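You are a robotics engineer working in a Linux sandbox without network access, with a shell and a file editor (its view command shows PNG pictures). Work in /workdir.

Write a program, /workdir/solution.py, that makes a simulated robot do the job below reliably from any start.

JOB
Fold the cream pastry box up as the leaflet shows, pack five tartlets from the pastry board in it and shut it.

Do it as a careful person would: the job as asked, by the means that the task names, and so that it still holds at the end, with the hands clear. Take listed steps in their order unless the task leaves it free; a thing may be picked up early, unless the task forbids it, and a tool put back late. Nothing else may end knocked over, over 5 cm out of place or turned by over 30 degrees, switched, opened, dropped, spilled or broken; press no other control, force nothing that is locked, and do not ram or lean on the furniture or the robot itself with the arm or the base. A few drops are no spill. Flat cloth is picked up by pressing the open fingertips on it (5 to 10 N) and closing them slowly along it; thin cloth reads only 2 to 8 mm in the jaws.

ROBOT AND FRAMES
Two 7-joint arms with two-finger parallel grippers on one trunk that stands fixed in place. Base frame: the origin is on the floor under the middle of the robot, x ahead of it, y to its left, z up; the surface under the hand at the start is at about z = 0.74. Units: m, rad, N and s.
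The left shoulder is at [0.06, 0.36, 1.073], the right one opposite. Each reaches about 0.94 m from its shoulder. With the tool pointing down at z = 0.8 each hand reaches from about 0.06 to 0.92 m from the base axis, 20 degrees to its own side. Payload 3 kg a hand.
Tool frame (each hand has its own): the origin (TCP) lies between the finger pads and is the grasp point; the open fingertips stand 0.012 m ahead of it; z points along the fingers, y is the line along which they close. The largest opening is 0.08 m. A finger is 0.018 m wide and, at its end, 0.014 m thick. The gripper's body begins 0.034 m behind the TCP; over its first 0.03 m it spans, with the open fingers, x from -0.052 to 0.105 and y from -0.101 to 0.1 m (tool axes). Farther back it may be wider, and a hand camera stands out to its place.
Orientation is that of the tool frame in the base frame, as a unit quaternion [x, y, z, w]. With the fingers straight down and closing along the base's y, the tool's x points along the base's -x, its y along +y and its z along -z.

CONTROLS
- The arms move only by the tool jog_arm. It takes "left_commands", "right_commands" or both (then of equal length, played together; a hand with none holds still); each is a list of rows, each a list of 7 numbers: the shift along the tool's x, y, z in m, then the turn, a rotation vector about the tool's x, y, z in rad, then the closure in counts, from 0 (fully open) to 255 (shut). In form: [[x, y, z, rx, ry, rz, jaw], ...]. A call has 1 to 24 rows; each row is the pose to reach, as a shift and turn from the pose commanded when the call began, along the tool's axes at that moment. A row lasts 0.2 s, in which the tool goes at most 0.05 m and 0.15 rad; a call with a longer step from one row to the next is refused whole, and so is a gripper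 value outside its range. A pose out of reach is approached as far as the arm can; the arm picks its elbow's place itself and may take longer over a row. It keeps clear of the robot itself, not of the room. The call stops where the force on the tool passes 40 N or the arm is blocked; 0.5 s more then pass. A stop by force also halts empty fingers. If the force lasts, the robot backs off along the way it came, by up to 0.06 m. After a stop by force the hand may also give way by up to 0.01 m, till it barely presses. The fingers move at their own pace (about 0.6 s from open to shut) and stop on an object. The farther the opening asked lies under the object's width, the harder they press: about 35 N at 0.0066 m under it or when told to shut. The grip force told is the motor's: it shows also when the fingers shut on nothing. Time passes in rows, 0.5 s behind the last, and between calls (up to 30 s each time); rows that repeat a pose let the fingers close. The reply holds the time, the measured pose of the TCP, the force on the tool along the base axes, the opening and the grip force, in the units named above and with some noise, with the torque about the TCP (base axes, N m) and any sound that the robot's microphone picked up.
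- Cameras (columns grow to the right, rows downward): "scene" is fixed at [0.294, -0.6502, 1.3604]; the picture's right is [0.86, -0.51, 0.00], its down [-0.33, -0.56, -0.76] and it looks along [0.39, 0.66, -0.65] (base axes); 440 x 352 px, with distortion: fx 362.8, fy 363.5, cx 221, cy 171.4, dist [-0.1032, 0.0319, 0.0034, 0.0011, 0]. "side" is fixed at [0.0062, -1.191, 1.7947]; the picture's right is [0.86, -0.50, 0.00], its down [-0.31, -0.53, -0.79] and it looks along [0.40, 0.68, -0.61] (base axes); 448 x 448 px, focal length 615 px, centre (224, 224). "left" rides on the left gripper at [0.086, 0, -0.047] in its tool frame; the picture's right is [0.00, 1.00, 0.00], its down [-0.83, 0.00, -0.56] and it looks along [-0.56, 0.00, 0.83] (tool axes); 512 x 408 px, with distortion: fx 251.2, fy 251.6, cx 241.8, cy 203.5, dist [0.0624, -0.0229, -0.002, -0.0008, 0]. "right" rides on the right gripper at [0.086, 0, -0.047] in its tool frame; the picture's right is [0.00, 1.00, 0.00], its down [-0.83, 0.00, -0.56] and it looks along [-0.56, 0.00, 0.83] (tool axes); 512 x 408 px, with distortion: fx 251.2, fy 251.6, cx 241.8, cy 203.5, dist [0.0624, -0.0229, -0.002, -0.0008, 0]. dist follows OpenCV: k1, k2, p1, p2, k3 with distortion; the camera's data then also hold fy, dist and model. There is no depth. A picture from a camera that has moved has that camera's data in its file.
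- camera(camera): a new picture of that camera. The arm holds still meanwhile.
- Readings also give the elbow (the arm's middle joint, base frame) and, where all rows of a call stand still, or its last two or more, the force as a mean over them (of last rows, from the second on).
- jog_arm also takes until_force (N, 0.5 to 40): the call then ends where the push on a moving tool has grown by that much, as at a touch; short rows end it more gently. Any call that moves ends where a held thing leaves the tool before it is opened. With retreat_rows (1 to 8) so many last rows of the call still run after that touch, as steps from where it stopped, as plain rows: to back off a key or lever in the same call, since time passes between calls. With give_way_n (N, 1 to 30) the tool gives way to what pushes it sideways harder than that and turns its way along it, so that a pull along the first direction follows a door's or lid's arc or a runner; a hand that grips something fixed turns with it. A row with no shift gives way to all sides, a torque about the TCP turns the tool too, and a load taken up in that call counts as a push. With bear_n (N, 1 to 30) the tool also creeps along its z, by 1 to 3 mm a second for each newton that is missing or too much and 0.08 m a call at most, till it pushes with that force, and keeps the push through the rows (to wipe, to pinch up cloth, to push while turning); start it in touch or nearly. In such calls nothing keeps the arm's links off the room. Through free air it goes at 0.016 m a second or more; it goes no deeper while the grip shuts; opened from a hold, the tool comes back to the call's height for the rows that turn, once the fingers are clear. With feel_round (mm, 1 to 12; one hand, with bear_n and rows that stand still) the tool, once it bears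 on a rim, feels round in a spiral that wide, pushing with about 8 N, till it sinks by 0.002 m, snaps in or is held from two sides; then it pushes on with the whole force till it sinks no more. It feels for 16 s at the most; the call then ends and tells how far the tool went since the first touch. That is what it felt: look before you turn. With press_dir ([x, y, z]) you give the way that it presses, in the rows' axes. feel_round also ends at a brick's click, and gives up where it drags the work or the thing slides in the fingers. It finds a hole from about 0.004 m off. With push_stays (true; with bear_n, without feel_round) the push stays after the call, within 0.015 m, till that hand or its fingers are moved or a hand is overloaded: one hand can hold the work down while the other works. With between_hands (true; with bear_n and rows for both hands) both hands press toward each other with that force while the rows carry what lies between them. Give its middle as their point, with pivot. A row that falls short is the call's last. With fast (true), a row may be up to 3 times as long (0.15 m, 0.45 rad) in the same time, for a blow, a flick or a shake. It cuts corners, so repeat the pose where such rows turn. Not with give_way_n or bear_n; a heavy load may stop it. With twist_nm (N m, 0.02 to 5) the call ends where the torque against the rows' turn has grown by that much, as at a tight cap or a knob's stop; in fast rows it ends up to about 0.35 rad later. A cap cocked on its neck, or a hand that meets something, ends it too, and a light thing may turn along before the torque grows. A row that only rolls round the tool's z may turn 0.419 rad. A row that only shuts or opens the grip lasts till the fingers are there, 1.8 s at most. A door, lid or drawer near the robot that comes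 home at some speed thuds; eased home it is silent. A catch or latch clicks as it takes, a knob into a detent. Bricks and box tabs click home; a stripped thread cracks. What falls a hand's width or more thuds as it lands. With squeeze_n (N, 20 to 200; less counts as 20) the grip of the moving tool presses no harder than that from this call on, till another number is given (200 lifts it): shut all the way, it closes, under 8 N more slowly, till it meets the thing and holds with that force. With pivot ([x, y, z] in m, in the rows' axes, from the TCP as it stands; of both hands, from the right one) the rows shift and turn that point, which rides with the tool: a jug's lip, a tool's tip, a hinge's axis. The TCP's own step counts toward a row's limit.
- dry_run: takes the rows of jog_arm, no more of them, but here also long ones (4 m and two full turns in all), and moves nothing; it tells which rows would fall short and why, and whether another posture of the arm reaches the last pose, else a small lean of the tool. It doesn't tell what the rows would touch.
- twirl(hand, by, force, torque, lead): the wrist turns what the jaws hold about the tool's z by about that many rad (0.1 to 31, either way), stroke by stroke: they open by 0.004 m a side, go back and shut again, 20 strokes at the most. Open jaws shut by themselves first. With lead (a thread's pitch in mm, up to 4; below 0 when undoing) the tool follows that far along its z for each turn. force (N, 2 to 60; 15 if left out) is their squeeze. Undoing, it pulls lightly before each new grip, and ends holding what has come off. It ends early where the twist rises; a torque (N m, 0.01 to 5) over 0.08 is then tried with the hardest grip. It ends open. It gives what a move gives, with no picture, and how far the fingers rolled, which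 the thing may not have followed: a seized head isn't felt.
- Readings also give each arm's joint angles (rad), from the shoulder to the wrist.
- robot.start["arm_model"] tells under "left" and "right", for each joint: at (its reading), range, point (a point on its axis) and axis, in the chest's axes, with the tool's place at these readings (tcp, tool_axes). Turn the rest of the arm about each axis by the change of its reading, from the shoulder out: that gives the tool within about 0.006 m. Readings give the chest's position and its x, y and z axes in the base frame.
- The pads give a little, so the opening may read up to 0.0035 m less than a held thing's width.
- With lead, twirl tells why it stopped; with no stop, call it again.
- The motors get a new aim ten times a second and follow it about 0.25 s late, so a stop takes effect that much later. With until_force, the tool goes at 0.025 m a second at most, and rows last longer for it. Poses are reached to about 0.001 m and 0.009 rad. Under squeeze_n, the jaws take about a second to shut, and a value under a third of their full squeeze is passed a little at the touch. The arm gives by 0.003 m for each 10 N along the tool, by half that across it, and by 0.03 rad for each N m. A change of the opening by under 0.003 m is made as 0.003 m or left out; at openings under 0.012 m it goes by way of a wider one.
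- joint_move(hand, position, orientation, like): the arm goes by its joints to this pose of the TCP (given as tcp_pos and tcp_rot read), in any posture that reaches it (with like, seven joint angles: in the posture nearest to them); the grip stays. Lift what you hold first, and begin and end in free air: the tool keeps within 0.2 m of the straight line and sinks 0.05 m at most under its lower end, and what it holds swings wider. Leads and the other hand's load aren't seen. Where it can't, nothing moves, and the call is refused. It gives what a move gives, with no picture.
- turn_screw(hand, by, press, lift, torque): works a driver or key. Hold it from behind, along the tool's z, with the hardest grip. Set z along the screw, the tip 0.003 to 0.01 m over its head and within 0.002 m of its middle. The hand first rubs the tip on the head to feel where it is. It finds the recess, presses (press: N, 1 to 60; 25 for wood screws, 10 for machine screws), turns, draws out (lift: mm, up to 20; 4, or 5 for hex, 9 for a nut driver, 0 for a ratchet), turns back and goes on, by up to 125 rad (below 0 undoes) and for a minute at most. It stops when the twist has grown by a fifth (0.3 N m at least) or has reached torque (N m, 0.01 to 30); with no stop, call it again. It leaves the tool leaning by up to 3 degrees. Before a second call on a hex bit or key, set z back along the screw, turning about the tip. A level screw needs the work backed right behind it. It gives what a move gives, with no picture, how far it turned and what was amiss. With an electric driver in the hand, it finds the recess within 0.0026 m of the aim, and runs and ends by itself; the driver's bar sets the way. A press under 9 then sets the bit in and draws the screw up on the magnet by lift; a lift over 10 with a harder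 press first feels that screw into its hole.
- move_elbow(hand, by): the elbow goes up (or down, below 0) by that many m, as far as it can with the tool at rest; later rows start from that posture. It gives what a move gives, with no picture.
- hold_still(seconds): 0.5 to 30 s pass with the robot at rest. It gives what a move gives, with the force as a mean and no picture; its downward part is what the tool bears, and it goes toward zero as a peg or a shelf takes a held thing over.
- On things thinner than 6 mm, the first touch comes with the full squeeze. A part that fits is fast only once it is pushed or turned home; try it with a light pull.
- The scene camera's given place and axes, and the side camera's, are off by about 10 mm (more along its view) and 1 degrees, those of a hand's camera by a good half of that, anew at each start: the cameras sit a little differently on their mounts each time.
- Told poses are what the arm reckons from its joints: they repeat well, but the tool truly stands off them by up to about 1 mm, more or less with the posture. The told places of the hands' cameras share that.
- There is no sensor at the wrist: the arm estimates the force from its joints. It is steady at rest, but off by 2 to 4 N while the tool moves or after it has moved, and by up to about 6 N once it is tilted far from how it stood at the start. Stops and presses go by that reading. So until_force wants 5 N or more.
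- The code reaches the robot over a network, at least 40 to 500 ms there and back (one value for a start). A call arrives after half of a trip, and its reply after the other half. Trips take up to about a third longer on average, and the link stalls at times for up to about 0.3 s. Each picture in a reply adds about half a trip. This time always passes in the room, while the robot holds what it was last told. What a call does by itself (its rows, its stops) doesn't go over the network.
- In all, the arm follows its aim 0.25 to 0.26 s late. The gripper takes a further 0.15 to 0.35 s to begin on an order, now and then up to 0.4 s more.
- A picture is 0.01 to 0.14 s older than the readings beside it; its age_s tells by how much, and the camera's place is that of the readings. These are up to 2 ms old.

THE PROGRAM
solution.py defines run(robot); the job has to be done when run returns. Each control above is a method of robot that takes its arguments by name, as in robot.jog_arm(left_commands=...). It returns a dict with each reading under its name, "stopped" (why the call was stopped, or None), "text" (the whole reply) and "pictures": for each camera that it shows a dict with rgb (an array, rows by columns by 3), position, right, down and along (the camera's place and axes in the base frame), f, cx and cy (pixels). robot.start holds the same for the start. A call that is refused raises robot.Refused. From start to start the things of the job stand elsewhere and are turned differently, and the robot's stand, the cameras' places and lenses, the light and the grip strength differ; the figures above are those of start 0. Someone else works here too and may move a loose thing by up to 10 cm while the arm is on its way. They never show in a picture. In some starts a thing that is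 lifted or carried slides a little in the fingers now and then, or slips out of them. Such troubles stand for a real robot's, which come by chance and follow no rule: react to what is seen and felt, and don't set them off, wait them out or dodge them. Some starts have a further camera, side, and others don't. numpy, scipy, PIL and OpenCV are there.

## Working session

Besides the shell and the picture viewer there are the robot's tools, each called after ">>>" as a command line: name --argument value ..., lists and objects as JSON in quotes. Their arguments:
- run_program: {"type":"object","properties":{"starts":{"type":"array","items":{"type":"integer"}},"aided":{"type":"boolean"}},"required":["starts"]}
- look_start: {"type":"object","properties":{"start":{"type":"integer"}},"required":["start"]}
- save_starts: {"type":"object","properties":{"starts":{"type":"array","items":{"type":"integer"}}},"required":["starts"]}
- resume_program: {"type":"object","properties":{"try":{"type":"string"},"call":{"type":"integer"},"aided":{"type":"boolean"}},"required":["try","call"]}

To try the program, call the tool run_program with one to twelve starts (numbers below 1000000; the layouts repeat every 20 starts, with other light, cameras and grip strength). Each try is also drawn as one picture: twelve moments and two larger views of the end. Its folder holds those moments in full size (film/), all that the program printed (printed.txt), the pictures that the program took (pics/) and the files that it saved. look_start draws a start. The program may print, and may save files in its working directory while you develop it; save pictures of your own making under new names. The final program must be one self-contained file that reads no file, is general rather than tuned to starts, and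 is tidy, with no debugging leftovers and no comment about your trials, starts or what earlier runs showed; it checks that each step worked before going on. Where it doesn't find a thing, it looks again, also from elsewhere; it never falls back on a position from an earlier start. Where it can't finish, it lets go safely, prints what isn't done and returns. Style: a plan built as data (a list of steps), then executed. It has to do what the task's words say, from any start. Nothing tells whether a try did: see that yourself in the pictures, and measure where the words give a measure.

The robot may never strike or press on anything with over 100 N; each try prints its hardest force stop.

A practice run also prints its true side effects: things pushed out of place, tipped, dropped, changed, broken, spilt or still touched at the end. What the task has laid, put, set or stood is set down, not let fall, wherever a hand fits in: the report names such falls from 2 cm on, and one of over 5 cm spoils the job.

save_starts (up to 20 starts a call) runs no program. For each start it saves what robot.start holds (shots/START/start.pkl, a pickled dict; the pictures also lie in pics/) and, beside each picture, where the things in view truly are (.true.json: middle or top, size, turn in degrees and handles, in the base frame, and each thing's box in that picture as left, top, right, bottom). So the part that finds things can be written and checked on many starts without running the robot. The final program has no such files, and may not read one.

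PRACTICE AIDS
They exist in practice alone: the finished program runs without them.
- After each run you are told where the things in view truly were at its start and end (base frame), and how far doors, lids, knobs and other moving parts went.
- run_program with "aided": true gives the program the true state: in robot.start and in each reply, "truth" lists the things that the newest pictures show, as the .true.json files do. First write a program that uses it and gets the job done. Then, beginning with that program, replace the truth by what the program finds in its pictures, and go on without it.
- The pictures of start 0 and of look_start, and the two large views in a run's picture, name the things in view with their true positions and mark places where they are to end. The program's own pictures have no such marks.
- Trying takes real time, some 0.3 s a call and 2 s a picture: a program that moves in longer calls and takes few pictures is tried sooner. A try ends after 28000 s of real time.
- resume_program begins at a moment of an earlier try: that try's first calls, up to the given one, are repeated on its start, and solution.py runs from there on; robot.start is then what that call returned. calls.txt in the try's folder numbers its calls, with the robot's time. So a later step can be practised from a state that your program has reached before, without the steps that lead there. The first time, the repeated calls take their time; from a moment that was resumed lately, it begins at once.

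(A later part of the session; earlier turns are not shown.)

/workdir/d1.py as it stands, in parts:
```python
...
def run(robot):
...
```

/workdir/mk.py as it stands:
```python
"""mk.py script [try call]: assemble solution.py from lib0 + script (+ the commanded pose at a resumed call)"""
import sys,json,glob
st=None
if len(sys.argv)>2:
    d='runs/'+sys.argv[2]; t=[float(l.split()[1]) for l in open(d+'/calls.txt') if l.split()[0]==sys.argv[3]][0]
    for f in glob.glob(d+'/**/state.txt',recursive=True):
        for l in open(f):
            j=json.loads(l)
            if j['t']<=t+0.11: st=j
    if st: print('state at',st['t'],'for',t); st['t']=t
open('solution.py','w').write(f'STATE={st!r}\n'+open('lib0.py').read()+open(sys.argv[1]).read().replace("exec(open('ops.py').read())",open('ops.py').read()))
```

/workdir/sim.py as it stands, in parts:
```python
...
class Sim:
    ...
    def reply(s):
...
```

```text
truly, at the start (base frame, m): cream pastry box middle [0.684, -0.161, 0.741], turned -151.0 degrees; tartlet middle [0.732, 0.258, 0.761], turned -112.0 degrees; cream pastry box inside top [0.684, -0.163, 0.743], turned -151.0 degrees; tartlet middle [0.819, 0.282, 0.761], turned -37.0 degrees; tartlet middle [0.762, 0.343, 0.761], turned -62.0 degrees; tartlet middle [0.79, 0.197, 0.761], turned -87.0 degrees; tartlet middle [0.675, 0.319, 0.761], turned -137.0 degrees; cream pastry box right front ear middle [0.53, -0.133, 0.741], turned to -0.0 degrees (shut 90.0, open 0.0); cream pastry box right side middle [0.578, -0.221, 0.741], turned to 0.0 degrees (shut 90.0, open 0.0); cream pastry box front wall middle [0.635, -0.076, 0.741], turned to -0.0 degrees (shut 90.0, open 0.0); cream pastry box wall top middle [0.622, -0.052, 0.741], turned to -0.0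 degrees (shut 90.0, open 0.0); cream pastry box inner wall middle [0.609, -0.028, 0.741], turned to 0.0 degrees (shut 90.0, open 0.0); cream pastry box right back ear middle [0.627, -0.306, 0.741], turned to 0.0 degrees (shut 90.0, open 0.0); cream pastry box back wall middle [0.732, -0.247, 0.741], turned to -0.0 degrees (shut 90.0, open 0.0); cream pastry box left front ear middle [0.74, -0.015, 0.741], turned to -0.0 degrees (shut 90.0, open 0.0); cream pastry box left side middle [0.789, -0.102, 0.741], turned to 0.0 degrees (shut 90.0, open 0.0)
truly, at the end (base frame, m): cream pastry box middle [0.684, -0.161, 0.741], turned -151.0 degrees; tartlet middle [0.732, 0.258, 0.761], turned -112.0 degrees; cream pastry box inside top [0.684, -0.163, 0.743], turned -151.0 degrees; tartlet middle [0.819, 0.282, 0.761], turned -37.0 degrees; tartlet middle [0.762, 0.343, 0.761], turned -62.0 degrees; tartlet middle [0.79, 0.197, 0.761], turned -87.0 degrees; tartlet middle [0.675, 0.319, 0.761], turned -137.0 degrees; cream pastry box right front ear middle [0.53, -0.133, 0.741], turned to -0.0 degrees (shut 90.0, open 0.0); cream pastry box right side middle [0.578, -0.221, 0.741], turned to 0.0 degrees (shut 90.0, open 0.0); cream pastry box front wall middle [0.635, -0.076, 0.741], turned to -0.0 degrees (shut 90.0, open 0.0); cream pastry box wall top middle [0.622, -0.052, 0.741], turned to -0.0 degrees (shut 90.0, open 0.0); cream pastry box right back ear middle [0.627, -0.306, 0.741], turned to 0.0 degrees (shut 90.0, open 0.0); cream pastry box inner wall middle [0.609, -0.028, 0.741], turned to 0.0 degrees (shut 90.0, open 0.0); pastry board middle [0.761, 0.285, 0.746], turned -137.0 degrees; cream pastry box back wall middle [0.732, -0.247, 0.741], turned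 to -0.0 degrees (shut 90.0, open 0.0)
truly, parts that move: cream pastry box right front ear turns from 90 (shut) to 0 (open) degrees: -0 at the start, -0 to -0 on the way, -0 at the end; cream pastry box right side turns from 90 (shut) to 0 (open) degrees: 0 at the start, 0 to 0 on the way, 0 at the end; cream pastry box front wall turns from 90 (shut) to 0 (open) degrees: -0 at the start, -0 to -0 on the way, -0 at the end; cream pastry box wall top turns from 90 (shut) to 0 (open) degrees: -0 at the start, -0 to -0 on the way, -0 at the end; cream pastry box inner wall turns from 90 (shut) to 0 (open) degrees: 0 at the start, 0 to 0 on the way, 0 at the end; cream pastry box right back ear turns from 90 (shut) to 0 (open) degrees: 0 at the start, 0 to 0 on the way, 0 at the end; cream pastry box back wall turns from 90 (shut) to 0 (open) degrees: -0 at the start, -0 to -0 on the way, -0 at the end; cream pastry box left front ear turns from 90 (shut) to 0 (open) degrees: -0 at the start, -0 to -0 on the way, -0 at the end
Traceback (most recent call last):
  File "solution.py", line 123, in run
    shot('right','over'); shot('left','over')
    ~~~~^^^^^^^^^^^^^^^^
  File "solution.py", line 120, in shot
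    r=robot.camera(camera=h); A.note(r); data.append(dict(tag=tag,hand=h,t=r['time_s'],pos=r[h+'_tcp_pos'],rot=r[h+'_tcp_rot'],gap=r[h+'_finger_gap'],truth=r['truth'])); json.dump(data,open('data.json','w'))
                                                                           ~^^^^^^^^^^
KeyError: 'time_s'

start 36: the program crashed; ended at 1 s after 2 calls; force stops 0; side effects: none; picture: runs/054_start36/film.png
truly, at the start (base frame, m): cream pastry box middle [0.557, -0.168, 0.741], turned 165.0 degrees; tartlet middle [0.731, 0.139, 0.761], turned -36.0 degrees; cream pastry box inside top [0.557, -0.17, 0.743], turned 165.0 degrees; tartlet middle [0.563, 0.127, 0.761], turned -86.0 degrees; tartlet middle [0.647, 0.133, 0.761], turned -61.0 degrees; tartlet middle [0.599, 0.21, 0.761], turned -11.0 degrees; tartlet middle [0.683, 0.216, 0.761], turned 14.0 degrees; pastry board middle [0.644, 0.173, 0.746], turned -86.0 degrees; cream pastry box back wall middle [0.531, -0.263, 0.741], turned to -0.0 degrees (shut 90.0, open 0.0); cream pastry box right back ear middle [0.415, -0.231, 0.741], turned to 0.0 degrees (shut 90.0, open 0.0); cream pastry box right side middle [0.441, -0.136, 0.741], turned to 0.0 degrees (shut 90.0, open 0.0); cream pastry box lid middle [0.506, -0.353, 0.741], turned to -0.0 degrees (shut 90.0, open 0.0); cream pastry box inner wall middle [0.597, -0.021, 0.741], turned to 0.0 degrees (shut 90.0, open 0.0); cream pastry box right lid wing middle [0.399, -0.326, 0.741], turned to 0.0 degrees (shut 90.0, open 0.0); cream pastry box right front ear middle [0.467, -0.04, 0.741], turned to -0.0 degrees (shut 90.0, open 0.0); cream pastry box front wall middle [0.583, -0.073, 0.741], turned to -0.0 degrees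 (shut 90.0, open 0.0)
truly, at the end (base frame, m): cream pastry box middle [0.557, -0.168, 0.741], turned 165.0 degrees; tartlet middle [0.731, 0.139, 0.761], turned -36.0 degrees; cream pastry box inside top [0.557, -0.17, 0.743], turned 165.0 degrees; tartlet middle [0.563, 0.127, 0.761], turned -86.0 degrees; tartlet middle [0.647, 0.133, 0.761], turned -61.0 degrees; tartlet middle [0.599, 0.21, 0.761], turned -11.0 degrees; tartlet middle [0.683, 0.216, 0.761], turned 14.0 degrees; pastry board middle [0.644, 0.173, 0.746], turned -86.0 degrees; cream pastry box back wall middle [0.531, -0.263, 0.741], turned to -0.0 degrees (shut 90.0, open 0.0); cream pastry box right side middle [0.441, -0.136, 0.741], turned to 0.0 degrees (shut 90.0, open 0.0); cream pastry box front wall middle [0.583, -0.073, 0.741], turned to -0.0 degrees (shut 90.0, open 0.0); cream pastry box right back ear middle [0.415, -0.231, 0.741], turned to 0.0 degrees (shut 90.0, open 0.0); cream pastry box left side middle [0.673, -0.2, 0.741], turned to 0.0 degrees (shut 90.0, open 0.0); cream pastry box wall top middle [0.59, -0.047, 0.741], turned to -0.0 degrees (shut 90.0, open 0.0); cream pastry box right front ear middle [0.467, -0.04, 0.741], turned to -0.0 degrees (shut 90.0, open 0.0); cream pastry box left back ear middle [0.647, -0.294, 0.741], turned to 0.0 degrees (shut 90.0, open 0.0)
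truly, parts that move: cream pastry box back wall turns from 90 (shut) to 0 (open) degrees: -0 at the start, -0 to -0 on the way, -0 at the end; cream pastry box right back ear turns from 90 (shut) to 0 (open) degrees: 0 at the start, 0 to 0 on the way, 0 at the end; cream pastry box right side turns from 90 (shut) to 0 (open) degrees: 0 at the start, 0 to 0 on the way, 0 at the end; cream pastry box lid turns from 90 (shut) to 0 (open) degrees: -0 at the start, -0 to -0 on the way, -0 at the end; cream pastry box inner wall turns from 90 (shut) to 0 (open) degrees: 0 at the start, 0 to 0 on the way, 0 at the end; cream pastry box right lid wing turns from 90 (shut) to 0 (open) degrees: 0 at the start, 0 to 0 on the way, 0 at the end; cream pastry box right front ear turns from 90 (shut) to 0 (open) degrees: -0 at the start, -0 to -0 on the way, -0 at the end; cream pastry box front wall turns from 90 (shut) to 0 (open) degrees: -0 at the start, -0 to -0 on the way, -0 at the end
Traceback (most recent call last):
  File "solution.py", line 123, in run
    shot('right','over'); shot('left','over')
    ~~~~^^^^^^^^^^^^^^^^
  File "solution.py", line 120, in shot
    r=robot.camera(camera=h); A.note(r); data.append(dict(tag=tag,hand=h,t=r['time_s'],pos=r[h+'_tcp_pos'],rot=r[h+'_tcp_rot'],gap=r[h+'_finger_gap'],truth=r['truth'])); json.dump(data,open('data.json','w'))
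                                                                           ~^^^^^^^^^^
KeyError: 'time_s'

start 37: the program crashed; ended at 2 s after 2 calls; force stops 0; side effects: none; picture: runs/054_start37/film.png
truly, at the start (base frame, m): cream pastry box middle [0.642, -0.057, 0.741], turned 144.0 degrees; tartlet middle [0.745, 0.205, 0.761], turned -60.0 degrees; cream pastry box inside top [0.641, -0.059, 0.743], turned 144.0 degrees; tartlet middle [0.666, 0.234, 0.761], turned -85.0 degrees; tartlet middle [0.655, 0.324, 0.761], turned -35.0 degrees; tartlet middle [0.733, 0.295, 0.761], turned -10.0 degrees; tartlet middle [0.588, 0.263, 0.761], turned -110.0 degrees; pastry board middle [0.68, 0.272, 0.746], turned -110.0 degrees; cream pastry box back wall middle [0.584, -0.137, 0.741], turned to -0.0 degrees (shut 90.0, open 0.0); cream pastry box left back ear middle [0.682, -0.207, 0.741], turned to 0.0 degrees (shut 90.0, open 0.0); cream pastry box lid middle [0.529, -0.212, 0.741], turned to -0.0 degrees (shut 90.0, open 0.0); cream pastry box left side middle [0.739, -0.128, 0.741], turned to 0.0 degrees (shut 90.0, open 0.0); cream pastry box left lid wing middle [0.617, -0.279, 0.741], turned to 0.0 degrees (shut 90.0, open 0.0); cream pastry box right back ear middle [0.487, -0.066, 0.741], turned to 0.0 degrees (shut 90.0, open 0.0); cream pastry box right side middle [0.544, 0.013, 0.741], turned to 0.0 degrees (shut 90.0, open 0.0); cream pastry box right lid wing middle [0.438, -0.15, 0.741], turned to 0.0 degrees (shut 90.0, open 0.0)
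truly, at the end (base frame, m): cream pastry box middle [0.642, -0.057, 0.741], turned 144.0 degrees; tartlet middle [0.745, 0.205, 0.761], turned -60.0 degrees; cream pastry box inside top [0.641, -0.059, 0.743], turned 144.0 degrees; tartlet middle [0.666, 0.234, 0.761], turned -85.0 degrees; tartlet middle [0.655, 0.324, 0.761], turned -35.0 degrees; tartlet middle [0.733, 0.295, 0.761], turned -10.0 degrees; tartlet middle [0.588, 0.263, 0.761], turned -110.0 degrees; cream pastry box right front ear middle [0.603, 0.094, 0.741], turned to -0.0 degrees (shut 90.0, open 0.0); cream pastry box lid middle [0.529, -0.212, 0.741], turned to -0.0 degrees (shut 90.0, open 0.0); pastry board middle [0.68, 0.272, 0.746], turned -110.0 degrees; cream pastry box back wall middle [0.584, -0.137, 0.741], turned to -0.0 degrees (shut 90.0, open 0.0); cream pastry box right lid wing middle [0.438, -0.15, 0.741], turned to 0.0 degrees (shut 90.0, open 0.0); cream pastry box lid flap middle [0.477, -0.284, 0.741], turned to 0.0 degrees (shut 90.0, open 0.0); cream pastry box right back ear middle [0.487, -0.066, 0.741], turned to 0.0 degrees (shut 90.0, open 0.0); cream pastry box left lid wing middle [0.617, -0.279, 0.741], turned to 0.0 degrees (shut 90.0, open 0.0); cream pastry box right side middle [0.544, 0.013, 0.741], turned to 0.0 degrees (shut 90.0, open 0.0)
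truly, parts that move: cream pastry box back wall turns from 90 (shut) to 0 (open) degrees: -0 at the start, -0 to -0 on the way, -0 at the end; cream pastry box left back ear turns from 90 (shut) to 0 (open) degrees: 0 at the start, 0 to 0 on the way, 0 at the end; cream pastry box lid turns from 90 (shut) to 0 (open) degrees: -0 at the start, -0 to -0 on the way, -0 at the end; cream pastry box left side turns from 90 (shut) to 0 (open) degrees: 0 at the start, 0 to 0 on the way, 0 at the end; cream pastry box left lid wing turns from 90 (shut) to 0 (open) degrees: 0 at the start, 0 to 0 on the way, 0 at the end; cream pastry box right back ear turns from 90 (shut) to 0 (open) degrees: 0 at the start, 0 to 0 on the way, 0 at the end; cream pastry box right side turns from 90 (shut) to 0 (open) degrees: 0 at the start, 0 to 0 on the way, 0 at the end; cream pastry box right lid wing turns from 90 (shut) to 0 (open) degrees: 0 at the start, 0 to 0 on the way, 0 at the end
Traceback (most recent call last):
  File "solution.py", line 123, in run
    shot('right','over'); shot('left','over')
    ~~~~^^^^^^^^^^^^^^^^
  File "solution.py", line 120, in shot
    r=robot.camera(camera=h); A.note(r); data.append(dict(tag=tag,hand=h,t=r['time_s'],pos=r[h+'_tcp_pos'],rot=r[h+'_tcp_rot'],gap=r[h+'_finger_gap'],truth=r['truth'])); json.dump(data,open('data.json','w'))
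                                                                           ~^^^^^^^^^^
KeyError: 'time_s'

start 39: the program crashed; ended at 2 s after 2 calls; force stops 0; side effects: none; picture: runs/054_start39/film.png
truly, at the start (base frame, m): cream pastry box middle [0.678, -0.194, 0.741], turned 171.0 degrees; tartlet middle [0.69, 0.181, 0.761], turned 51.0 degrees; cream pastry box inside top [0.677, -0.196, 0.743], turned 171.0 degrees; tartlet middle [0.815, 0.263, 0.761], turned 26.0 degrees; tartlet middle [0.724, 0.257, 0.761], turned 76.0 degrees; tartlet middle [0.781, 0.187, 0.761], turned 1.0 degrees; tartlet middle [0.747, 0.11, 0.761], turned -24.0 degrees; cream pastry box right side middle [0.559, -0.174, 0.741], turned to 0.0 degrees (shut 90.0, open 0.0); cream pastry box front wall middle [0.694, -0.097, 0.741], turned to -0.0 degrees (shut 90.0, open 0.0); cream pastry box right front ear middle [0.575, -0.076, 0.741], turned to -0.0 degrees (shut 90.0, open 0.0); pastry board middle [0.744, 0.203, 0.746], turned -24.0 degrees; cream pastry box wall top middle [0.698, -0.07, 0.741], turned to -0.0 degrees (shut 90.0, open 0.0); cream pastry box right back ear middle [0.543, -0.271, 0.741], turned to 0.0 degrees (shut 90.0, open 0.0); cream pastry box back wall middle [0.662, -0.291, 0.741], turned to -0.0 degrees (shut 90.0, open 0.0); cream pastry box inner wall middle [0.703, -0.043, 0.741], turned to -0.0 degrees (shut 90.0, open 0.0); cream pastry box left side middle [0.797, -0.214, 0.741], turned to 0.0 degrees (shut 90.0, open 0.0)
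truly, at the end (base frame, m): cream pastry box middle [0.678, -0.194, 0.741], turned 171.0 degrees; tartlet middle [0.69, 0.181, 0.761], turned 51.0 degrees; cream pastry box inside top [0.677, -0.196, 0.743], turned 171.0 degrees; tartlet middle [0.815, 0.263, 0.761], turned 26.0 degrees; tartlet middle [0.724, 0.257, 0.761], turned 76.0 degrees; tartlet middle [0.781, 0.187, 0.761], turned 1.0 degrees; tartlet middle [0.747, 0.11, 0.761], turned -24.0 degrees; cream pastry box right side middle [0.559, -0.174, 0.741], turned to 0.0 degrees (shut 90.0, open 0.0); cream pastry box right back ear middle [0.543, -0.271, 0.741], turned to 0.0 degrees (shut 90.0, open 0.0); cream pastry box right front ear middle [0.575, -0.076, 0.741], turned to -0.0 degrees (shut 90.0, open 0.0); pastry board middle [0.744, 0.203, 0.746], turned -24.0 degrees; cream pastry box back wall middle [0.662, -0.291, 0.741], turned to -0.0 degrees (shut 90.0, open 0.0); cream pastry box front wall middle [0.694, -0.097, 0.741], turned to -0.0 degrees (shut 90.0, open 0.0); cream pastry box right lid wing middle [0.537, -0.368, 0.741], turned to 0.0 degrees (shut 90.0, open 0.0); cream pastry box wall top middle [0.698, -0.07, 0.741], turned to -0.0 degrees (shut 90.0, open 0.0); cream pastry box inner wall middle [0.703, -0.043, 0.741], turned to -0.0 degrees (shut 90.0, open 0.0)
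truly, parts that move: cream pastry box right side turns from 90 (shut) to 0 (open) degrees: 0 at the start, 0 to 0 on the way, 0 at the end; cream pastry box front wall turns from 90 (shut) to 0 (open) degrees: -0 at the start, -0 to -0 on the way, -0 at the end; cream pastry box right front ear turns from 90 (shut) to 0 (open) degrees: -0 at the start, -0 to -0 on the way, -0 at the end; cream pastry box wall top turns from 90 (shut) to 0 (open) degrees: -0 at the start, -0 to -0 on the way, -0 at the end; cream pastry box right back ear turns from 90 (shut) to 0 (open) degrees: 0 at the start, 0 to 0 on the way, 0 at the end; cream pastry box back wall turns from 90 (shut) to 0 (open) degrees: -0 at the start, -0 to -0 on the way, -0 at the end; cream pastry box inner wall turns from 90 (shut) to 0 (open) degrees: -0 at the start, -0 to -0 on the way, -0 at the end; cream pastry box left side turns from 90 (shut) to 0 (open) degrees: 0 at the start, 0 to 0 on the way, 0 at the end
Traceback (most recent call last):
  File "solution.py", line 123, in run
    shot('right','over'); shot('left','over')
    ~~~~^^^^^^^^^^^^^^^^
  File "solution.py", line 120, in shot
    r=robot.camera(camera=h); A.note(r); data.append(dict(tag=tag,hand=h,t=r['time_s'],pos=r[h+'_tcp_pos'],rot=r[h+'_tcp_rot'],gap=r[h+'_finger_gap'],truth=r['truth'])); json.dump(data,open('data.json','w'))
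                                                                           ~^^^^^^^^^^
KeyError: 'time_s'
```

```bash
cd /workdir; ls -d runs/05[4-9]* runs/06*; for d in runs/05[4-9]* runs/06*; do stat -c '%y %n' $d/log.txt $d/solution.py | cut -c12-19,36-; done; cat runs/054*/log.txt | cut -c1-200; ls runs/054*/ runs/054*/pics
```

```text
runs/054_start21
runs/054_start22
runs/054_start24
runs/054_start26
runs/054_start28
runs/054_start29
runs/054_start31
runs/054_start32
runs/054_start35
runs/054_start36
runs/054_start37
runs/054_start39
04:09:38 runs/054_start21/log.txt
04:09:35 runs/054_start21/solution.py
04:09:31 runs/054_start22/log.txt
04:09:28 runs/054_start22/solution.py
04:09:39 runs/054_start24/log.txt
04:09:37 runs/054_start24/solution.py
04:10:04 runs/054_start26/log.txt
04:10:02 runs/054_start26/solution.py
04:10:12 runs/054_start28/log.txt
04:10:09 runs/054_start28/solution.py
04:09:39 runs/054_start29/log.txt
04:09:36 runs/054_start29/solution.py
04:10:53 runs/054_start31/log.txt
04:10:51 runs/054_start31/solution.py
04:10:38 runs/054_start32/log.txt
04:10:36 runs/054_start32/solution.py
04:10:16 runs/054_start35/log.txt
04:10:13 runs/054_start35/solution.py
04:10:51 runs/054_start36/log.txt
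04:10:49 runs/054_start36/solution.py
04:10:51 runs/054_start37/log.txt
04:10:48 runs/054_start37/solution.py
04:10:13 runs/054_start39/log.txt
04:10:11 runs/054_start39/solution.py
[1.4] overview r: e[0.2 0.  0.4] 0.2 F[-0.6  1.6  0.9] g80.1 l: e[-0.6 -0.5  0.3] 0.3 F[ 1.1  2.1 -2.3] g80.1  | box [0.592, -0.176, 0.741] 169.0 t0 
[1.4] overview r: e[-0.4  0.3 -0.4] 0.0 F[ 0.4 -0.2 -0.5] g79.9 l: e[-0.1 -0.4 -0.3] 0.3 F[-3.8 -1.9  0.4] g79.9  | box [0.658, -0.16, 0.741] -180.0 t0 
[1.4] overview r: e[-0.   0.2 -0.1] 0.1 F[-0.6  0.1  0.8] g80.1 l: e[-0.   0.4 -0.1] 0.2 F[ 1.8 -0.6 -1.1] g80.1  | box [0.68, -0.269, 0.741] 143.0 t0 
[1.2] overview r: e[-0.7 -0.3  0.2] 0.3 F[-0.2 -1.3 -1.9] g80.0 l: e[-0.6  0.1  0.1] 0.4 F[ 0.2  0.4 -1.5] g80.0  | box [0.706, -0.226, 0.741] 119.0 t0 
[2.3] overview r: e[-0.5  0.4  0.1] 0.2 F[ 0.3 -0.6 -0.5] g80.0 l: e[-0.   0.   0.3] 0.1 F[-1.   3.  -0.4] g80.0  | box [0.635, -0.189, 0.741] -125.0 t0 
[1.5] overview r: e[-0.2 -0.2 -0.1] 0.3 F[-1.2  2.6  0.9] g80.2 l: e[-0.1  0.  -0. ] 0.3 F[-1.8  0.  -0.4] g80.2  | box [0.681, -0.176, 0.741] -178.0 t0 
[1.5] overview r: e[-0.1 -0.3  0.1] 0.2 F[-0.9 -1.7  1.7] g79.9 l: e[-0.4  0.   0.4] 0.2 F[-0.6  1.2 -0.5] g79.9  | box [0.693, -0.293, 0.741] -163.0 t0 
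[1.6] overview r: e[ 0.3 -0.3 -0.5] 0.2 F[-0.2 -1.6 -1.2] g80.0 l: e[-0.   0.  -0.6] 0.1 F[-0.4  0.8  1.3] g80.0  | box [0.698, -0.251, 0.741] -173.0 t0 
[3.1] overview r: e[-0.2  0.2 -0. ] 0.2 F[ 1.   0.  -1.1] g80.0 l: e[ 0.3 -0.2 -0.4] 0.3 F[-1.2  1.2  0.2] g80.0  | box [0.684, -0.161, 0.741] -151.0 t0 
[1.2] overview r: e[ 0.3  0.1 -0.4] 0.2 F[-0.5  2.2 -0.2] g80.0 l: e[-0.1  0.6 -0.4] 0.3 F[-2.9  0.3 -1.2] g80.0  | box [0.557, -0.168, 0.741] 165.0 t0 
[1.7] overview r: e[-0.1  0.5 -0.1] 0.2 F[ 0.8 -0.8  0.3] g80.0 l: e[-0.2 -0.6 -0. ] 0.4 F[ 0.4 -0.1 -0.3] g80.0  | box [0.642, -0.057, 0.741] 144.0 t0 
[1.4] overview r: e[ 0.5 -0.3 -0.4] 0.1 F[ 2.2 -0.7 -0.1] g80.0 l: e[-0.6 -0.3  0.3] 0.4 F[-0.1  0.2 -0.1] g80.0  | box [0.678, -0.194, 0.741] 171.0 t0 
runs/054_start21/:
calls.txt
film
film.png
log.txt
pics
printed.txt
solution.py
state.txt

runs/054_start21/pics:
000_left.json
000_left.png
000_right.json
000_right.png
000_scene.json
000_scene.png
000_side.json
000_side.png
002_right.json
002_right.png

runs/054_start22/:
calls.txt
film
film.png
log.txt
pics
printed.txt
solution.py
state.txt

runs/054_start22/pics:
000_left.json
000_left.png
000_right.json
000_right.png
000_scene.json
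000_scene.png
000_side.json
000_side.png
002_right.json
002_right.png

runs/054_start24/:
calls.txt
film
film.png
log.txt
pics
printed.txt
solution.py
state.txt

runs/054_start24/pics:
000_left.json
000_left.png
000_right.json
000_right.png
000_scene.json
000_scene.png
000_side.json
000_side.png
002_right.json
002_right.png

runs/054_start26/:
calls.txt
film
film.png
log.txt
pics
printed.txt
solution.py
state.txt

runs/054_start26/pics:
000_left.json
000_left.png
000_right.json
000_right.png
000_scene.json
000_scene.png
000_side.json
000_side.png
002_right.json
002_right.png

runs/054_start28/:
calls.txt
film
film.png
log.txt
pics
printed.txt
solution.py
state.txt

runs/054_start28/pics:
000_left.json
000_left.png
000_right.json
000_right.png
000_scene.json
000_scene.png
000_side.json
000_side.png
002_right.json
002_right.png

runs/054_start29/:
calls.txt
film
film.png
log.txt
pics
printed.txt
solution.py
state.txt

runs/054_start29/pics:
000_left.json
000_left.png
000_right.json
000_right.png
000_scene.json
000_scene.png
000_side.json
000_side.png
002_right.json
002_right.png

runs/054_start31/:
calls.txt
film
film.png
log.txt
pics
printed.txt
solution.py
state.txt

runs/054_start31/pics:
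000_left.json
000_left.png
000_right.json
000_right.png
000_scene.json
000_scene.png
000_side.json
000_side.png
002_right.json
002_right.png

runs/054_start32/:
calls.txt
film
film.png
log.txt
pics
printed.txt
solution.py
state.txt

runs/054_start32/pics:
000_left.json
000_left.png
000_right.json
000_right.png
000_scene.json
000_scene.png
000_side.json
000_side.png
002_right.json
002_right.png

runs/054_start35/:
calls.txt
film
film.png
log.txt
pics
printed.txt
solution.py
state.txt

runs/054_start35/pics:
000_left.json
000_left.png
000_right.json
000_right.png
000_scene.json
000_scene.png
000_side.json
000_side.png
002_right.json
002_right.png

runs/054_start36/:
calls.txt
film
film.png
log.txt
pics
printed.txt
solution.py
state.txt

runs/054_start36/pics:
000_left.json
000_left.png
000_right.json
000_right.png
000_scene.json
000_scene.png
000_side.json
000_side.png
002_right.json
002_right.png

runs/054_start37/:
calls.txt
film
film.png
log.txt
pics
printed.txt
solution.py
state.txt

runs/054_start37/pics:
000_left.json
000_left.png
000_right.json
000_right.png
000_scene.json
000_scene.png
000_side.json
000_side.png
002_right.json
002_right.png

runs/054_start39/:
calls.txt
film
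film.png
log.txt
pics
printed.txt
solution.py
state.txt

runs/054_start39/pics:
000_left.json
000_left.png
000_right.json
000_right.png
000_scene.json
000_scene.png
000_side.json
000_side.png
002_right.json
002_right.pngls: cannot access 'runs/06*': No such file or directory
stat: cannot statx 'runs/06*/log.txt': No such file or directory
stat: cannot statx 'runs/06*/solution.py': No such file or directory
```

```bash
cd /workdir
sed -i "s/t=r\['time_s'\],pos=r\[h+'_tcp_pos'\],rot=r\[h+'_tcp_rot'\],gap=r\[h+'_finger_gap'\]/keys=list(r),pos=A.last[h+'_tcp_pos'],rot=A.last[h+'_tcp_rot'],gap=A.last[h+'_finger_gap']/" d1.py; grep -n "data.append" d1.py; rm -rf tmp/x; python3 mk.py d1.py; python3 - <<'E'
import sys; sys.path.insert(0,'/workdir')
import numpy as np
STATE=None
exec(open('lib0.py').read()); exec(open('d1.py').read())
from sim import Sim
def log(*a): print(str(a)[:150])
r=Sim(fast=True); r.camera=lambda camera:r.reply(); run(r)
E
rm -f data.json
```

```text
11:        r=robot.camera(camera=h); A.note(r); data.append(dict(tag=tag,hand=h,keys=list(r),pos=A.last[h+'_tcp_pos'],rot=A.last[h+'_tcp_rot'],gap=A.last[h+'_finger_gap'],truth=r['truth'])); json.dump(data,open('data.json','w'))
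('[1.1] overview r: e[-0.  0. -0.] 0.0 F[ 0. -0. -0.] g80.0 l: e[-0.  0. -0.] 0.0 F[-0.  0. -0.] g80.0 ', '|', 'box [0.6, -0.17, 0.741] 180.0 t0 ', '{
(array([ 0.6       , -0.16999997,  0.74      ]), array([ 0.59999999, -0.21999997,  0.74      ]))
('[2.6] away l: e[0. 0. 0.] 0.0 F[ 0.  0. -0.] g80.0 ', '|', 'box [0.6, -0.17, 0.741] 180.0 t0 ', '{}')
('[3.9] r180 r: e[ 0. -0. -0.] 0.0 F[ 0. -0. -0.] g80.0 ', '|', 'box [0.6, -0.17, 0.741] 180.0 t0 ', '{}')
('[6.9] r270 r: e[ 0. -0. -0.] 0.0 F[ 0. -0. -0.] g80.0 ', '|', 'box [0.6, -0.17, 0.741] 180.0 t0 ', '{}')
('[9.4] r345 r: e[-0.  0. -0.] 0.0 F[0. 0. 0.] g80.0 ', '|', 'box [0.6, -0.17, 0.741] 180.0 t0 ', '{}')
('[11.8] park r: e[0. 0. 0.] 0.0 F[-0. -0.  0.] g80.0 ', '|', 'box [0.6, -0.17, 0.741] 180.0 t0 ', '{}')
('[14.1] l165 l: e[ 0.  0. -0.] 0.0 F[-0. -0. -0.] g80.0 ', '|', 'box [0.6, -0.17, 0.741] 180.0 t0 ', '{}')
('[16.6] l90 l: e[ 0. -0.  0.] 0.0 F[ 0.  0. -0.] g80.0 ', '|', 'box [0.6, -0.17, 0.741] 180.0 t0 ', '{}')
('[18.5] l40 l: e[ 0. -0.  0.] 0.0 F[0. 0. 0.] g80.0 ', '|', 'box [0.6, -0.17, 0.741] 180.0 t0 ', '{}')
```

>>> run_program --starts '[26,29,31,36]' --aided true

```text
start 26: the program ran to its end; ended at 23 s after 17 calls; force stops 0; side effects: none; picture: runs/055_start26/film.png
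truly, at the start (base frame, m): cream pastry box middle [0.706, -0.226, 0.741], turned 119.0 degrees; tartlet middle [0.812, 0.155, 0.761], turned -165.0 degrees; cream pastry box inside top [0.704, -0.226, 0.743], turned 119.0 degrees; tartlet middle [0.739, 0.114, 0.761], turned -140.0 degrees; tartlet middle [0.809, 0.246, 0.761], turned 120.0 degrees; tartlet middle [0.736, 0.204, 0.761], turned 145.0 degrees; tartlet middle [0.663, 0.163, 0.761], turned 170.0 degrees; pastry board middle [0.756, 0.169, 0.746], turned 120.0 degrees; cream pastry box right back ear middle [0.561, -0.168, 0.741], turned to 0.0 degrees (shut 90.0, open 0.0); cream pastry box right lid wing middle [0.482, -0.224, 0.741], turned to 0.0 degrees (shut 90.0, open 0.0); cream pastry box right side middle [0.647, -0.12, 0.741], turned to 0.0 degrees (shut 90.0, open 0.0); cream pastry box back wall middle [0.62, -0.274, 0.741], turned to -0.0 degrees (shut 90.0, open 0.0); cream pastry box lid middle [0.539, -0.319, 0.741], turned to -0.0 degrees (shut 90.0, open 0.0); cream pastry box lid flap middle [0.462, -0.362, 0.741], turned to -0.0 degrees (shut 90.0, open 0.0); cream pastry box right front ear middle [0.734, -0.072, 0.741], turned to -0.0 degrees (shut 90.0, open 0.0); cream pastry box front wall middle [0.791, -0.178, 0.741], turned to -0.0 degrees (shut 90.0, open 0.0)
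truly, at the end (base frame, m): cream pastry box middle [0.706, -0.226, 0.741], turned 119.0 degrees; tartlet middle [0.812, 0.155, 0.761], turned -165.0 degrees; cream pastry box inside top [0.704, -0.226, 0.743], turned 119.0 degrees; tartlet middle [0.739, 0.114, 0.761], turned -140.0 degrees; tartlet middle [0.809, 0.246, 0.761], turned 120.0 degrees; tartlet middle [0.736, 0.204, 0.761], turned 145.0 degrees; tartlet middle [0.663, 0.163, 0.761], turned 170.0 degrees; cream pastry box left lid wing middle [0.59, -0.417, 0.741], turned to 0.0 degrees (shut 90.0, open 0.0); cream pastry box right front ear middle [0.734, -0.072, 0.741], turned to -0.0 degrees (shut 90.0, open 0.0); cream pastry box right side middle [0.647, -0.12, 0.741], turned to 0.0 degrees (shut 90.0, open 0.0); pastry board middle [0.756, 0.169, 0.746], turned 120.0 degrees; cream pastry box lid flap middle [0.462, -0.362, 0.741], turned to -0.0 degrees (shut 90.0, open 0.0); cream pastry box left back ear middle [0.679, -0.378, 0.741], turned to 0.0 degrees (shut 90.0, open 0.0); cream pastry box lid middle [0.539, -0.319, 0.741], turned to -0.0 degrees (shut 90.0, open 0.0); cream pastry box right back ear middle [0.561, -0.168, 0.741], turned to 0.0 degrees (shut 90.0, open 0.0); cream pastry box front wall middle [0.791, -0.178, 0.741], turned to -0.0 degrees (shut 90.0, open 0.0)
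truly, parts that move: cream pastry box right back ear turns from 90 (shut) to 0 (open) degrees: 0 at the start, 0 to 0 on the way, 0 at the end; cream pastry box right lid wing turns from 90 (shut) to 0 (open) degrees: 0 at the start, 0 to 0 on the way, 0 at the end; cream pastry box right side turns from 90 (shut) to 0 (open) degrees: 0 at the start, 0 to 0 on the way, 0 at the end; cream pastry box back wall turns from 90 (shut) to 0 (open) degrees: -0 at the start, -0 to -0 on the way, -0 at the end; cream pastry box lid turns from 90 (shut) to 0 (open) degrees: -0 at the start, -0 to -0 on the way, -0 at the end; cream pastry box lid flap turns from 90 (shut) to 0 (open) degrees: -0 at the start, -0 to -0 on the way, -0 at the end; cream pastry box right front ear turns from 90 (shut) to 0 (open) degrees: -0 at the start, -0 to -0 on the way, -0 at the end; cream pastry box front wall turns from 90 (shut) to 0 (open) degrees: -0 at the start, -0 to -0 on the way, -0 at the end

start 29: the program ran to its end; ended at 24 s after 17 calls; force stops 0; side effects: none; picture: runs/055_start29/film.png
truly, at the start (base frame, m): cream pastry box middle [0.681, -0.176, 0.741], turned -178.0 degrees; tartlet middle [0.738, 0.223, 0.761], turned 89.0 degrees; cream pastry box inside top [0.681, -0.177, 0.743], turned -178.0 degrees; tartlet middle [0.741, 0.133, 0.761], turned 139.0 degrees; tartlet middle [0.813, 0.187, 0.761], turned 64.0 degrees; tartlet middle [0.662, 0.26, 0.761], turned 114.0 degrees; tartlet middle [0.665, 0.169, 0.761], turned 164.0 degrees; pastry board middle [0.72, 0.187, 0.746], turned 64.0 degrees; cream pastry box right side middle [0.56, -0.181, 0.741], turned to 0.0 degrees (shut 90.0, open 0.0); cream pastry box right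 front ear middle [0.556, -0.081, 0.741], turned to -0.0 degrees (shut 90.0, open 0.0); cream pastry box right back ear middle [0.565, -0.278, 0.741], turned to 0.0 degrees (shut 90.0, open 0.0); cream pastry box front wall middle [0.676, -0.077, 0.741], turned to -0.0 degrees (shut 90.0, open 0.0); cream pastry box wall top middle [0.675, -0.05, 0.741], turned to -0.0 degrees (shut 90.0, open 0.0); cream pastry box back wall middle [0.685, -0.274, 0.741], turned to -0.0 degrees (shut 90.0, open 0.0); cream pastry box inner wall middle [0.674, -0.023, 0.741], turned to 0.0 degrees (shut 90.0, open 0.0); cream pastry box right lid wing middle [0.579, -0.374, 0.741], turned to 0.0 degrees (shut 90.0, open 0.0)
truly, at the end (base frame, m): cream pastry box middle [0.681, -0.176, 0.741], turned -178.0 degrees; tartlet middle [0.738, 0.223, 0.761], turned 89.0 degrees; cream pastry box inside top [0.681, -0.177, 0.743], turned -178.0 degrees; tartlet middle [0.741, 0.133, 0.761], turned 139.0 degrees; tartlet middle [0.813, 0.187, 0.761], turned 64.0 degrees; tartlet middle [0.662, 0.26, 0.761], turned 114.0 degrees; tartlet middle [0.665, 0.169, 0.761], turned 164.0 degrees; cream pastry box inner wall middle [0.674, -0.023, 0.741], turned to 0.0 degrees (shut 90.0, open 0.0); cream pastry box wall top middle [0.675, -0.05, 0.741], turned to -0.0 degrees (shut 90.0, open 0.0); cream pastry box front wall middle [0.676, -0.077, 0.741], turned to -0.0 degrees (shut 90.0, open 0.0); cream pastry box right front ear middle [0.556, -0.081, 0.741], turned to -0.0 degrees (shut 90.0, open 0.0); cream pastry box right lid wing middle [0.579, -0.374, 0.741], turned to 0.0 degrees (shut 90.0, open 0.0); cream pastry box lid flap middle [0.693, -0.455, 0.741], turned to 0.0 degrees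 (shut 90.0, open 0.0); pastry board middle [0.72, 0.187, 0.746], turned 64.0 degrees; cream pastry box left front ear middle [0.797, -0.07, 0.741], turned to -0.0 degrees (shut 90.0, open 0.0); cream pastry box lid middle [0.689, -0.367, 0.741], turned to 0.0 degrees (shut 90.0, open 0.0)
truly, parts that move: cream pastry box right side turns from 90 (shut) to 0 (open) degrees: 0 at the start, 0 to 0 on the way, 0 at the end; cream pastry box right front ear turns from 90 (shut) to 0 (open) degrees: -0 at the start, -0 to -0 on the way, -0 at the end; cream pastry box right back ear turns from 90 (shut) to 0 (open) degrees: 0 at the start, 0 to 0 on the way, 0 at the end; cream pastry box front wall turns from 90 (shut) to 0 (open) degrees: -0 at the start, -0 to -0 on the way, -0 at the end; cream pastry box wall top turns from 90 (shut) to 0 (open) degrees: -0 at the start, -0 to -0 on the way, -0 at the end; cream pastry box back wall turns from 90 (shut) to 0 (open) degrees: -0 at the start, -0 to -0 on the way, -0 at the end; cream pastry box inner wall turns from 90 (shut) to 0 (open) degrees: 0 at the start, 0 to 0 on the way, 0 at the end; cream pastry box right lid wing turns from 90 (shut) to 0 (open) degrees: 0 at the start, 0 to 0 on the way, 0 at the end

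start 31: the program ran to its end; ended at 22 s after 17 calls; force stops 0; side effects: none; picture: runs/055_start31/film.png
truly, at the start (base frame, m): cream pastry box middle [0.693, -0.293, 0.741], turned -163.0 degrees; tartlet middle [0.698, 0.109, 0.761], turned -128.0 degrees; cream pastry box inside top [0.694, -0.294, 0.743], turned -163.0 degrees; tartlet middle [0.777, 0.153, 0.761], turned -78.0 degrees; tartlet middle [0.696, 0.193, 0.761], turned -153.0 degrees; tartlet middle [0.775, 0.237, 0.761], turned -103.0 degrees; tartlet middle [0.694, 0.276, 0.761], turned -178.0 degrees; pastry board middle [0.736, 0.194, 0.746], turned -178.0 degrees; cream pastry box right front ear middle [0.549, -0.232, 0.741], turned to -0.0 degrees (shut 90.0, open 0.0); cream pastry box inner wall middle [0.649, -0.147, 0.741], turned to 0.0 degrees (shut 90.0, open 0.0); cream pastry box right side middle [0.578, -0.328, 0.741], turned to 0.0 degrees (shut 90.0, open 0.0); cream pastry box wall top middle [0.657, -0.172, 0.741], turned to -0.0 degrees (shut 90.0, open 0.0); cream pastry box front wall middle [0.665, -0.199, 0.741], turned to -0.0 degrees (shut 90.0, open 0.0); cream pastry box right back ear middle [0.606, -0.421, 0.741], turned to 0.0 degrees (shut 90.0, open 0.0)
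truly, at the end (base frame, m): cream pastry box middle [0.693, -0.293, 0.741], turned -163.0 degrees; tartlet middle [0.698, 0.109, 0.761], turned -128.0 degrees; cream pastry box inside top [0.694, -0.294, 0.743], turned -163.0 degrees; tartlet middle [0.777, 0.153, 0.761], turned -78.0 degrees; tartlet middle [0.696, 0.193, 0.761], turned -153.0 degrees; tartlet middle [0.775, 0.237, 0.761], turned -103.0 degrees; tartlet middle [0.694, 0.276, 0.761], turned -178.0 degrees; cream pastry box right lid wing middle [0.644, -0.511, 0.741], turned to 0.0 degrees (shut 90.0, open 0.0); cream pastry box right back ear middle [0.606, -0.421, 0.741], turned to 0.0 degrees (shut 90.0, open 0.0); cream pastry box inner wall middle [0.649, -0.147, 0.741], turned to 0.0 degrees (shut 90.0, open 0.0); pastry board middle [0.736, 0.194, 0.746], turned -178.0 degrees; cream pastry box right side middle [0.578, -0.328, 0.741], turned to 0.0 degrees (shut 90.0, open 0.0); cream pastry box wall top middle [0.657, -0.172, 0.741], turned to -0.0 degrees (shut 90.0, open 0.0); cream pastry box lid middle [0.748, -0.476, 0.741], turned to 0.0 degrees (shut 90.0, open 0.0); cream pastry box back wall middle [0.722, -0.387, 0.741], turned to -0.0 degrees (shut 90.0, open 0.0); cream pastry box front wall middle [0.665, -0.199, 0.741], turned to -0.0 degrees (shut 90.0, open 0.0)
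truly, parts that move: cream pastry box right front ear turns from 90 (shut) to 0 (open) degrees: -0 at the start, -0 to -0 on the way, -0 at the end; cream pastry box inner wall turns from 90 (shut) to 0 (open) degrees: 0 at the start, 0 to 0 on the way, 0 at the end; cream pastry box right side turns from 90 (shut) to 0 (open) degrees: 0 at the start, 0 to 0 on the way, 0 at the end; cream pastry box wall top turns from 90 (shut) to 0 (open) degrees: -0 at the start, -0 to -0 on the way, -0 at the end; cream pastry box front wall turns from 90 (shut) to 0 (open) degrees: -0 at the start, -0 to -0 on the way, -0 at the end; cream pastry box right back ear turns from 90 (shut) to 0 (open) degrees: 0 at the start, 0 to 0 on the way, 0 at the end; cream pastry box back wall turns from 90 (shut) to 0 (open) degrees: -0 at the start, -0 to -0 on the way, -0 at the end; cream pastry box left side turns from 90 (shut) to 0 (open) degrees: 0 at the start, 0 to 0 on the way, 0 at the end

start 36: the program ran to its end; ended at 20 s after 17 calls; force stops 0; side effects: none; picture: runs/055_start36/film.png
truly, at the start (base frame, m): cream pastry box middle [0.557, -0.168, 0.741], turned 165.0 degrees; tartlet middle [0.731, 0.139, 0.761], turned -36.0 degrees; cream pastry box inside top [0.557, -0.17, 0.743], turned 165.0 degrees; tartlet middle [0.563, 0.127, 0.761], turned -86.0 degrees; tartlet middle [0.647, 0.133, 0.761], turned -61.0 degrees; tartlet middle [0.599, 0.21, 0.761], turned -11.0 degrees; tartlet middle [0.683, 0.216, 0.761], turned 14.0 degrees; pastry board middle [0.644, 0.173, 0.746], turned -86.0 degrees; cream pastry box back wall middle [0.531, -0.263, 0.741], turned to -0.0 degrees (shut 90.0, open 0.0); cream pastry box right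 back ear middle [0.415, -0.231, 0.741], turned to 0.0 degrees (shut 90.0, open 0.0); cream pastry box right side middle [0.441, -0.136, 0.741], turned to 0.0 degrees (shut 90.0, open 0.0); cream pastry box lid middle [0.506, -0.353, 0.741], turned to -0.0 degrees (shut 90.0, open 0.0); cream pastry box inner wall middle [0.597, -0.021, 0.741], turned to 0.0 degrees (shut 90.0, open 0.0); cream pastry box right lid wing middle [0.399, -0.326, 0.741], turned to 0.0 degrees (shut 90.0, open 0.0); cream pastry box right front ear middle [0.467, -0.04, 0.741], turned to -0.0 degrees (shut 90.0, open 0.0); cream pastry box front wall middle [0.583, -0.073, 0.741], turned to -0.0 degrees (shut 90.0, open 0.0)
truly, at the end (base frame, m): cream pastry box middle [0.557, -0.168, 0.741], turned 165.0 degrees; tartlet middle [0.731, 0.139, 0.761], turned -36.0 degrees; cream pastry box inside top [0.557, -0.17, 0.743], turned 165.0 degrees; tartlet middle [0.563, 0.127, 0.761], turned -86.0 degrees; tartlet middle [0.647, 0.133, 0.761], turned -61.0 degrees; tartlet middle [0.599, 0.21, 0.761], turned -11.0 degrees; tartlet middle [0.683, 0.216, 0.761], turned 14.0 degrees; cream pastry box inner wall middle [0.597, -0.021, 0.741], turned to 0.0 degrees (shut 90.0, open 0.0); cream pastry box wall top middle [0.59, -0.047, 0.741], turned to -0.0 degrees (shut 90.0, open 0.0); cream pastry box lid flap middle [0.483, -0.438, 0.741], turned to 0.0 degrees (shut 90.0, open 0.0); cream pastry box front wall middle [0.583, -0.073, 0.741], turned to -0.0 degrees (shut 90.0, open 0.0); cream pastry box left front ear middle [0.7, -0.104, 0.741], turned to -0.0 degrees (shut 90.0, open 0.0); pastry board middle [0.644, 0.173, 0.746], turned -86.0 degrees; cream pastry box left lid wing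 middle [0.612, -0.385, 0.741], turned to 0.0 degrees (shut 90.0, open 0.0); cream pastry box lid middle [0.506, -0.353, 0.741], turned to -0.0 degrees (shut 90.0, open 0.0); cream pastry box right front ear middle [0.467, -0.04, 0.741], turned to -0.0 degrees (shut 90.0, open 0.0)
truly, parts that move: cream pastry box back wall turns from 90 (shut) to 0 (open) degrees: -0 at the start, -0 to -0 on the way, -0 at the end; cream pastry box right back ear turns from 90 (shut) to 0 (open) degrees: 0 at the start, 0 to 0 on the way, 0 at the end; cream pastry box right side turns from 90 (shut) to 0 (open) degrees: 0 at the start, 0 to 0 on the way, 0 at the end; cream pastry box lid turns from 90 (shut) to 0 (open) degrees: -0 at the start, -0 to -0 on the way, -0 at the end; cream pastry box inner wall turns from 90 (shut) to 0 (open) degrees: 0 at the start, 0 to 0 on the way, 0 at the end; cream pastry box right lid wing turns from 90 (shut) to 0 (open) degrees: 0 at the start, 0 to 0 on the way, 0 at the end; cream pastry box right front ear turns from 90 (shut) to 0 (open) degrees: -0 at the start, -0 to -0 on the way, -0 at the end; cream pastry box front wall turns from 90 (shut) to 0 (open) degrees: -0 at the start, -0 to -0 on the way, -0 at the end
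```

```bash
cd /workdir; python3 - <<'E'
import cv2,numpy as np,glob
rows=[]
for d in sorted(glob.glob('runs/055*')):
    f=[a for a in sorted(glob.glob(d+'/pics/*.png')) if '/000_' not in a]
    rows.append(np.hstack([cv2.resize(cv2.imread(a),(256,204),interpolation=cv2.INTER_AREA) for a in f]))
cv2.imwrite('tmp/b.png',np.vstack(rows))
E
```

```text
(no output)
```

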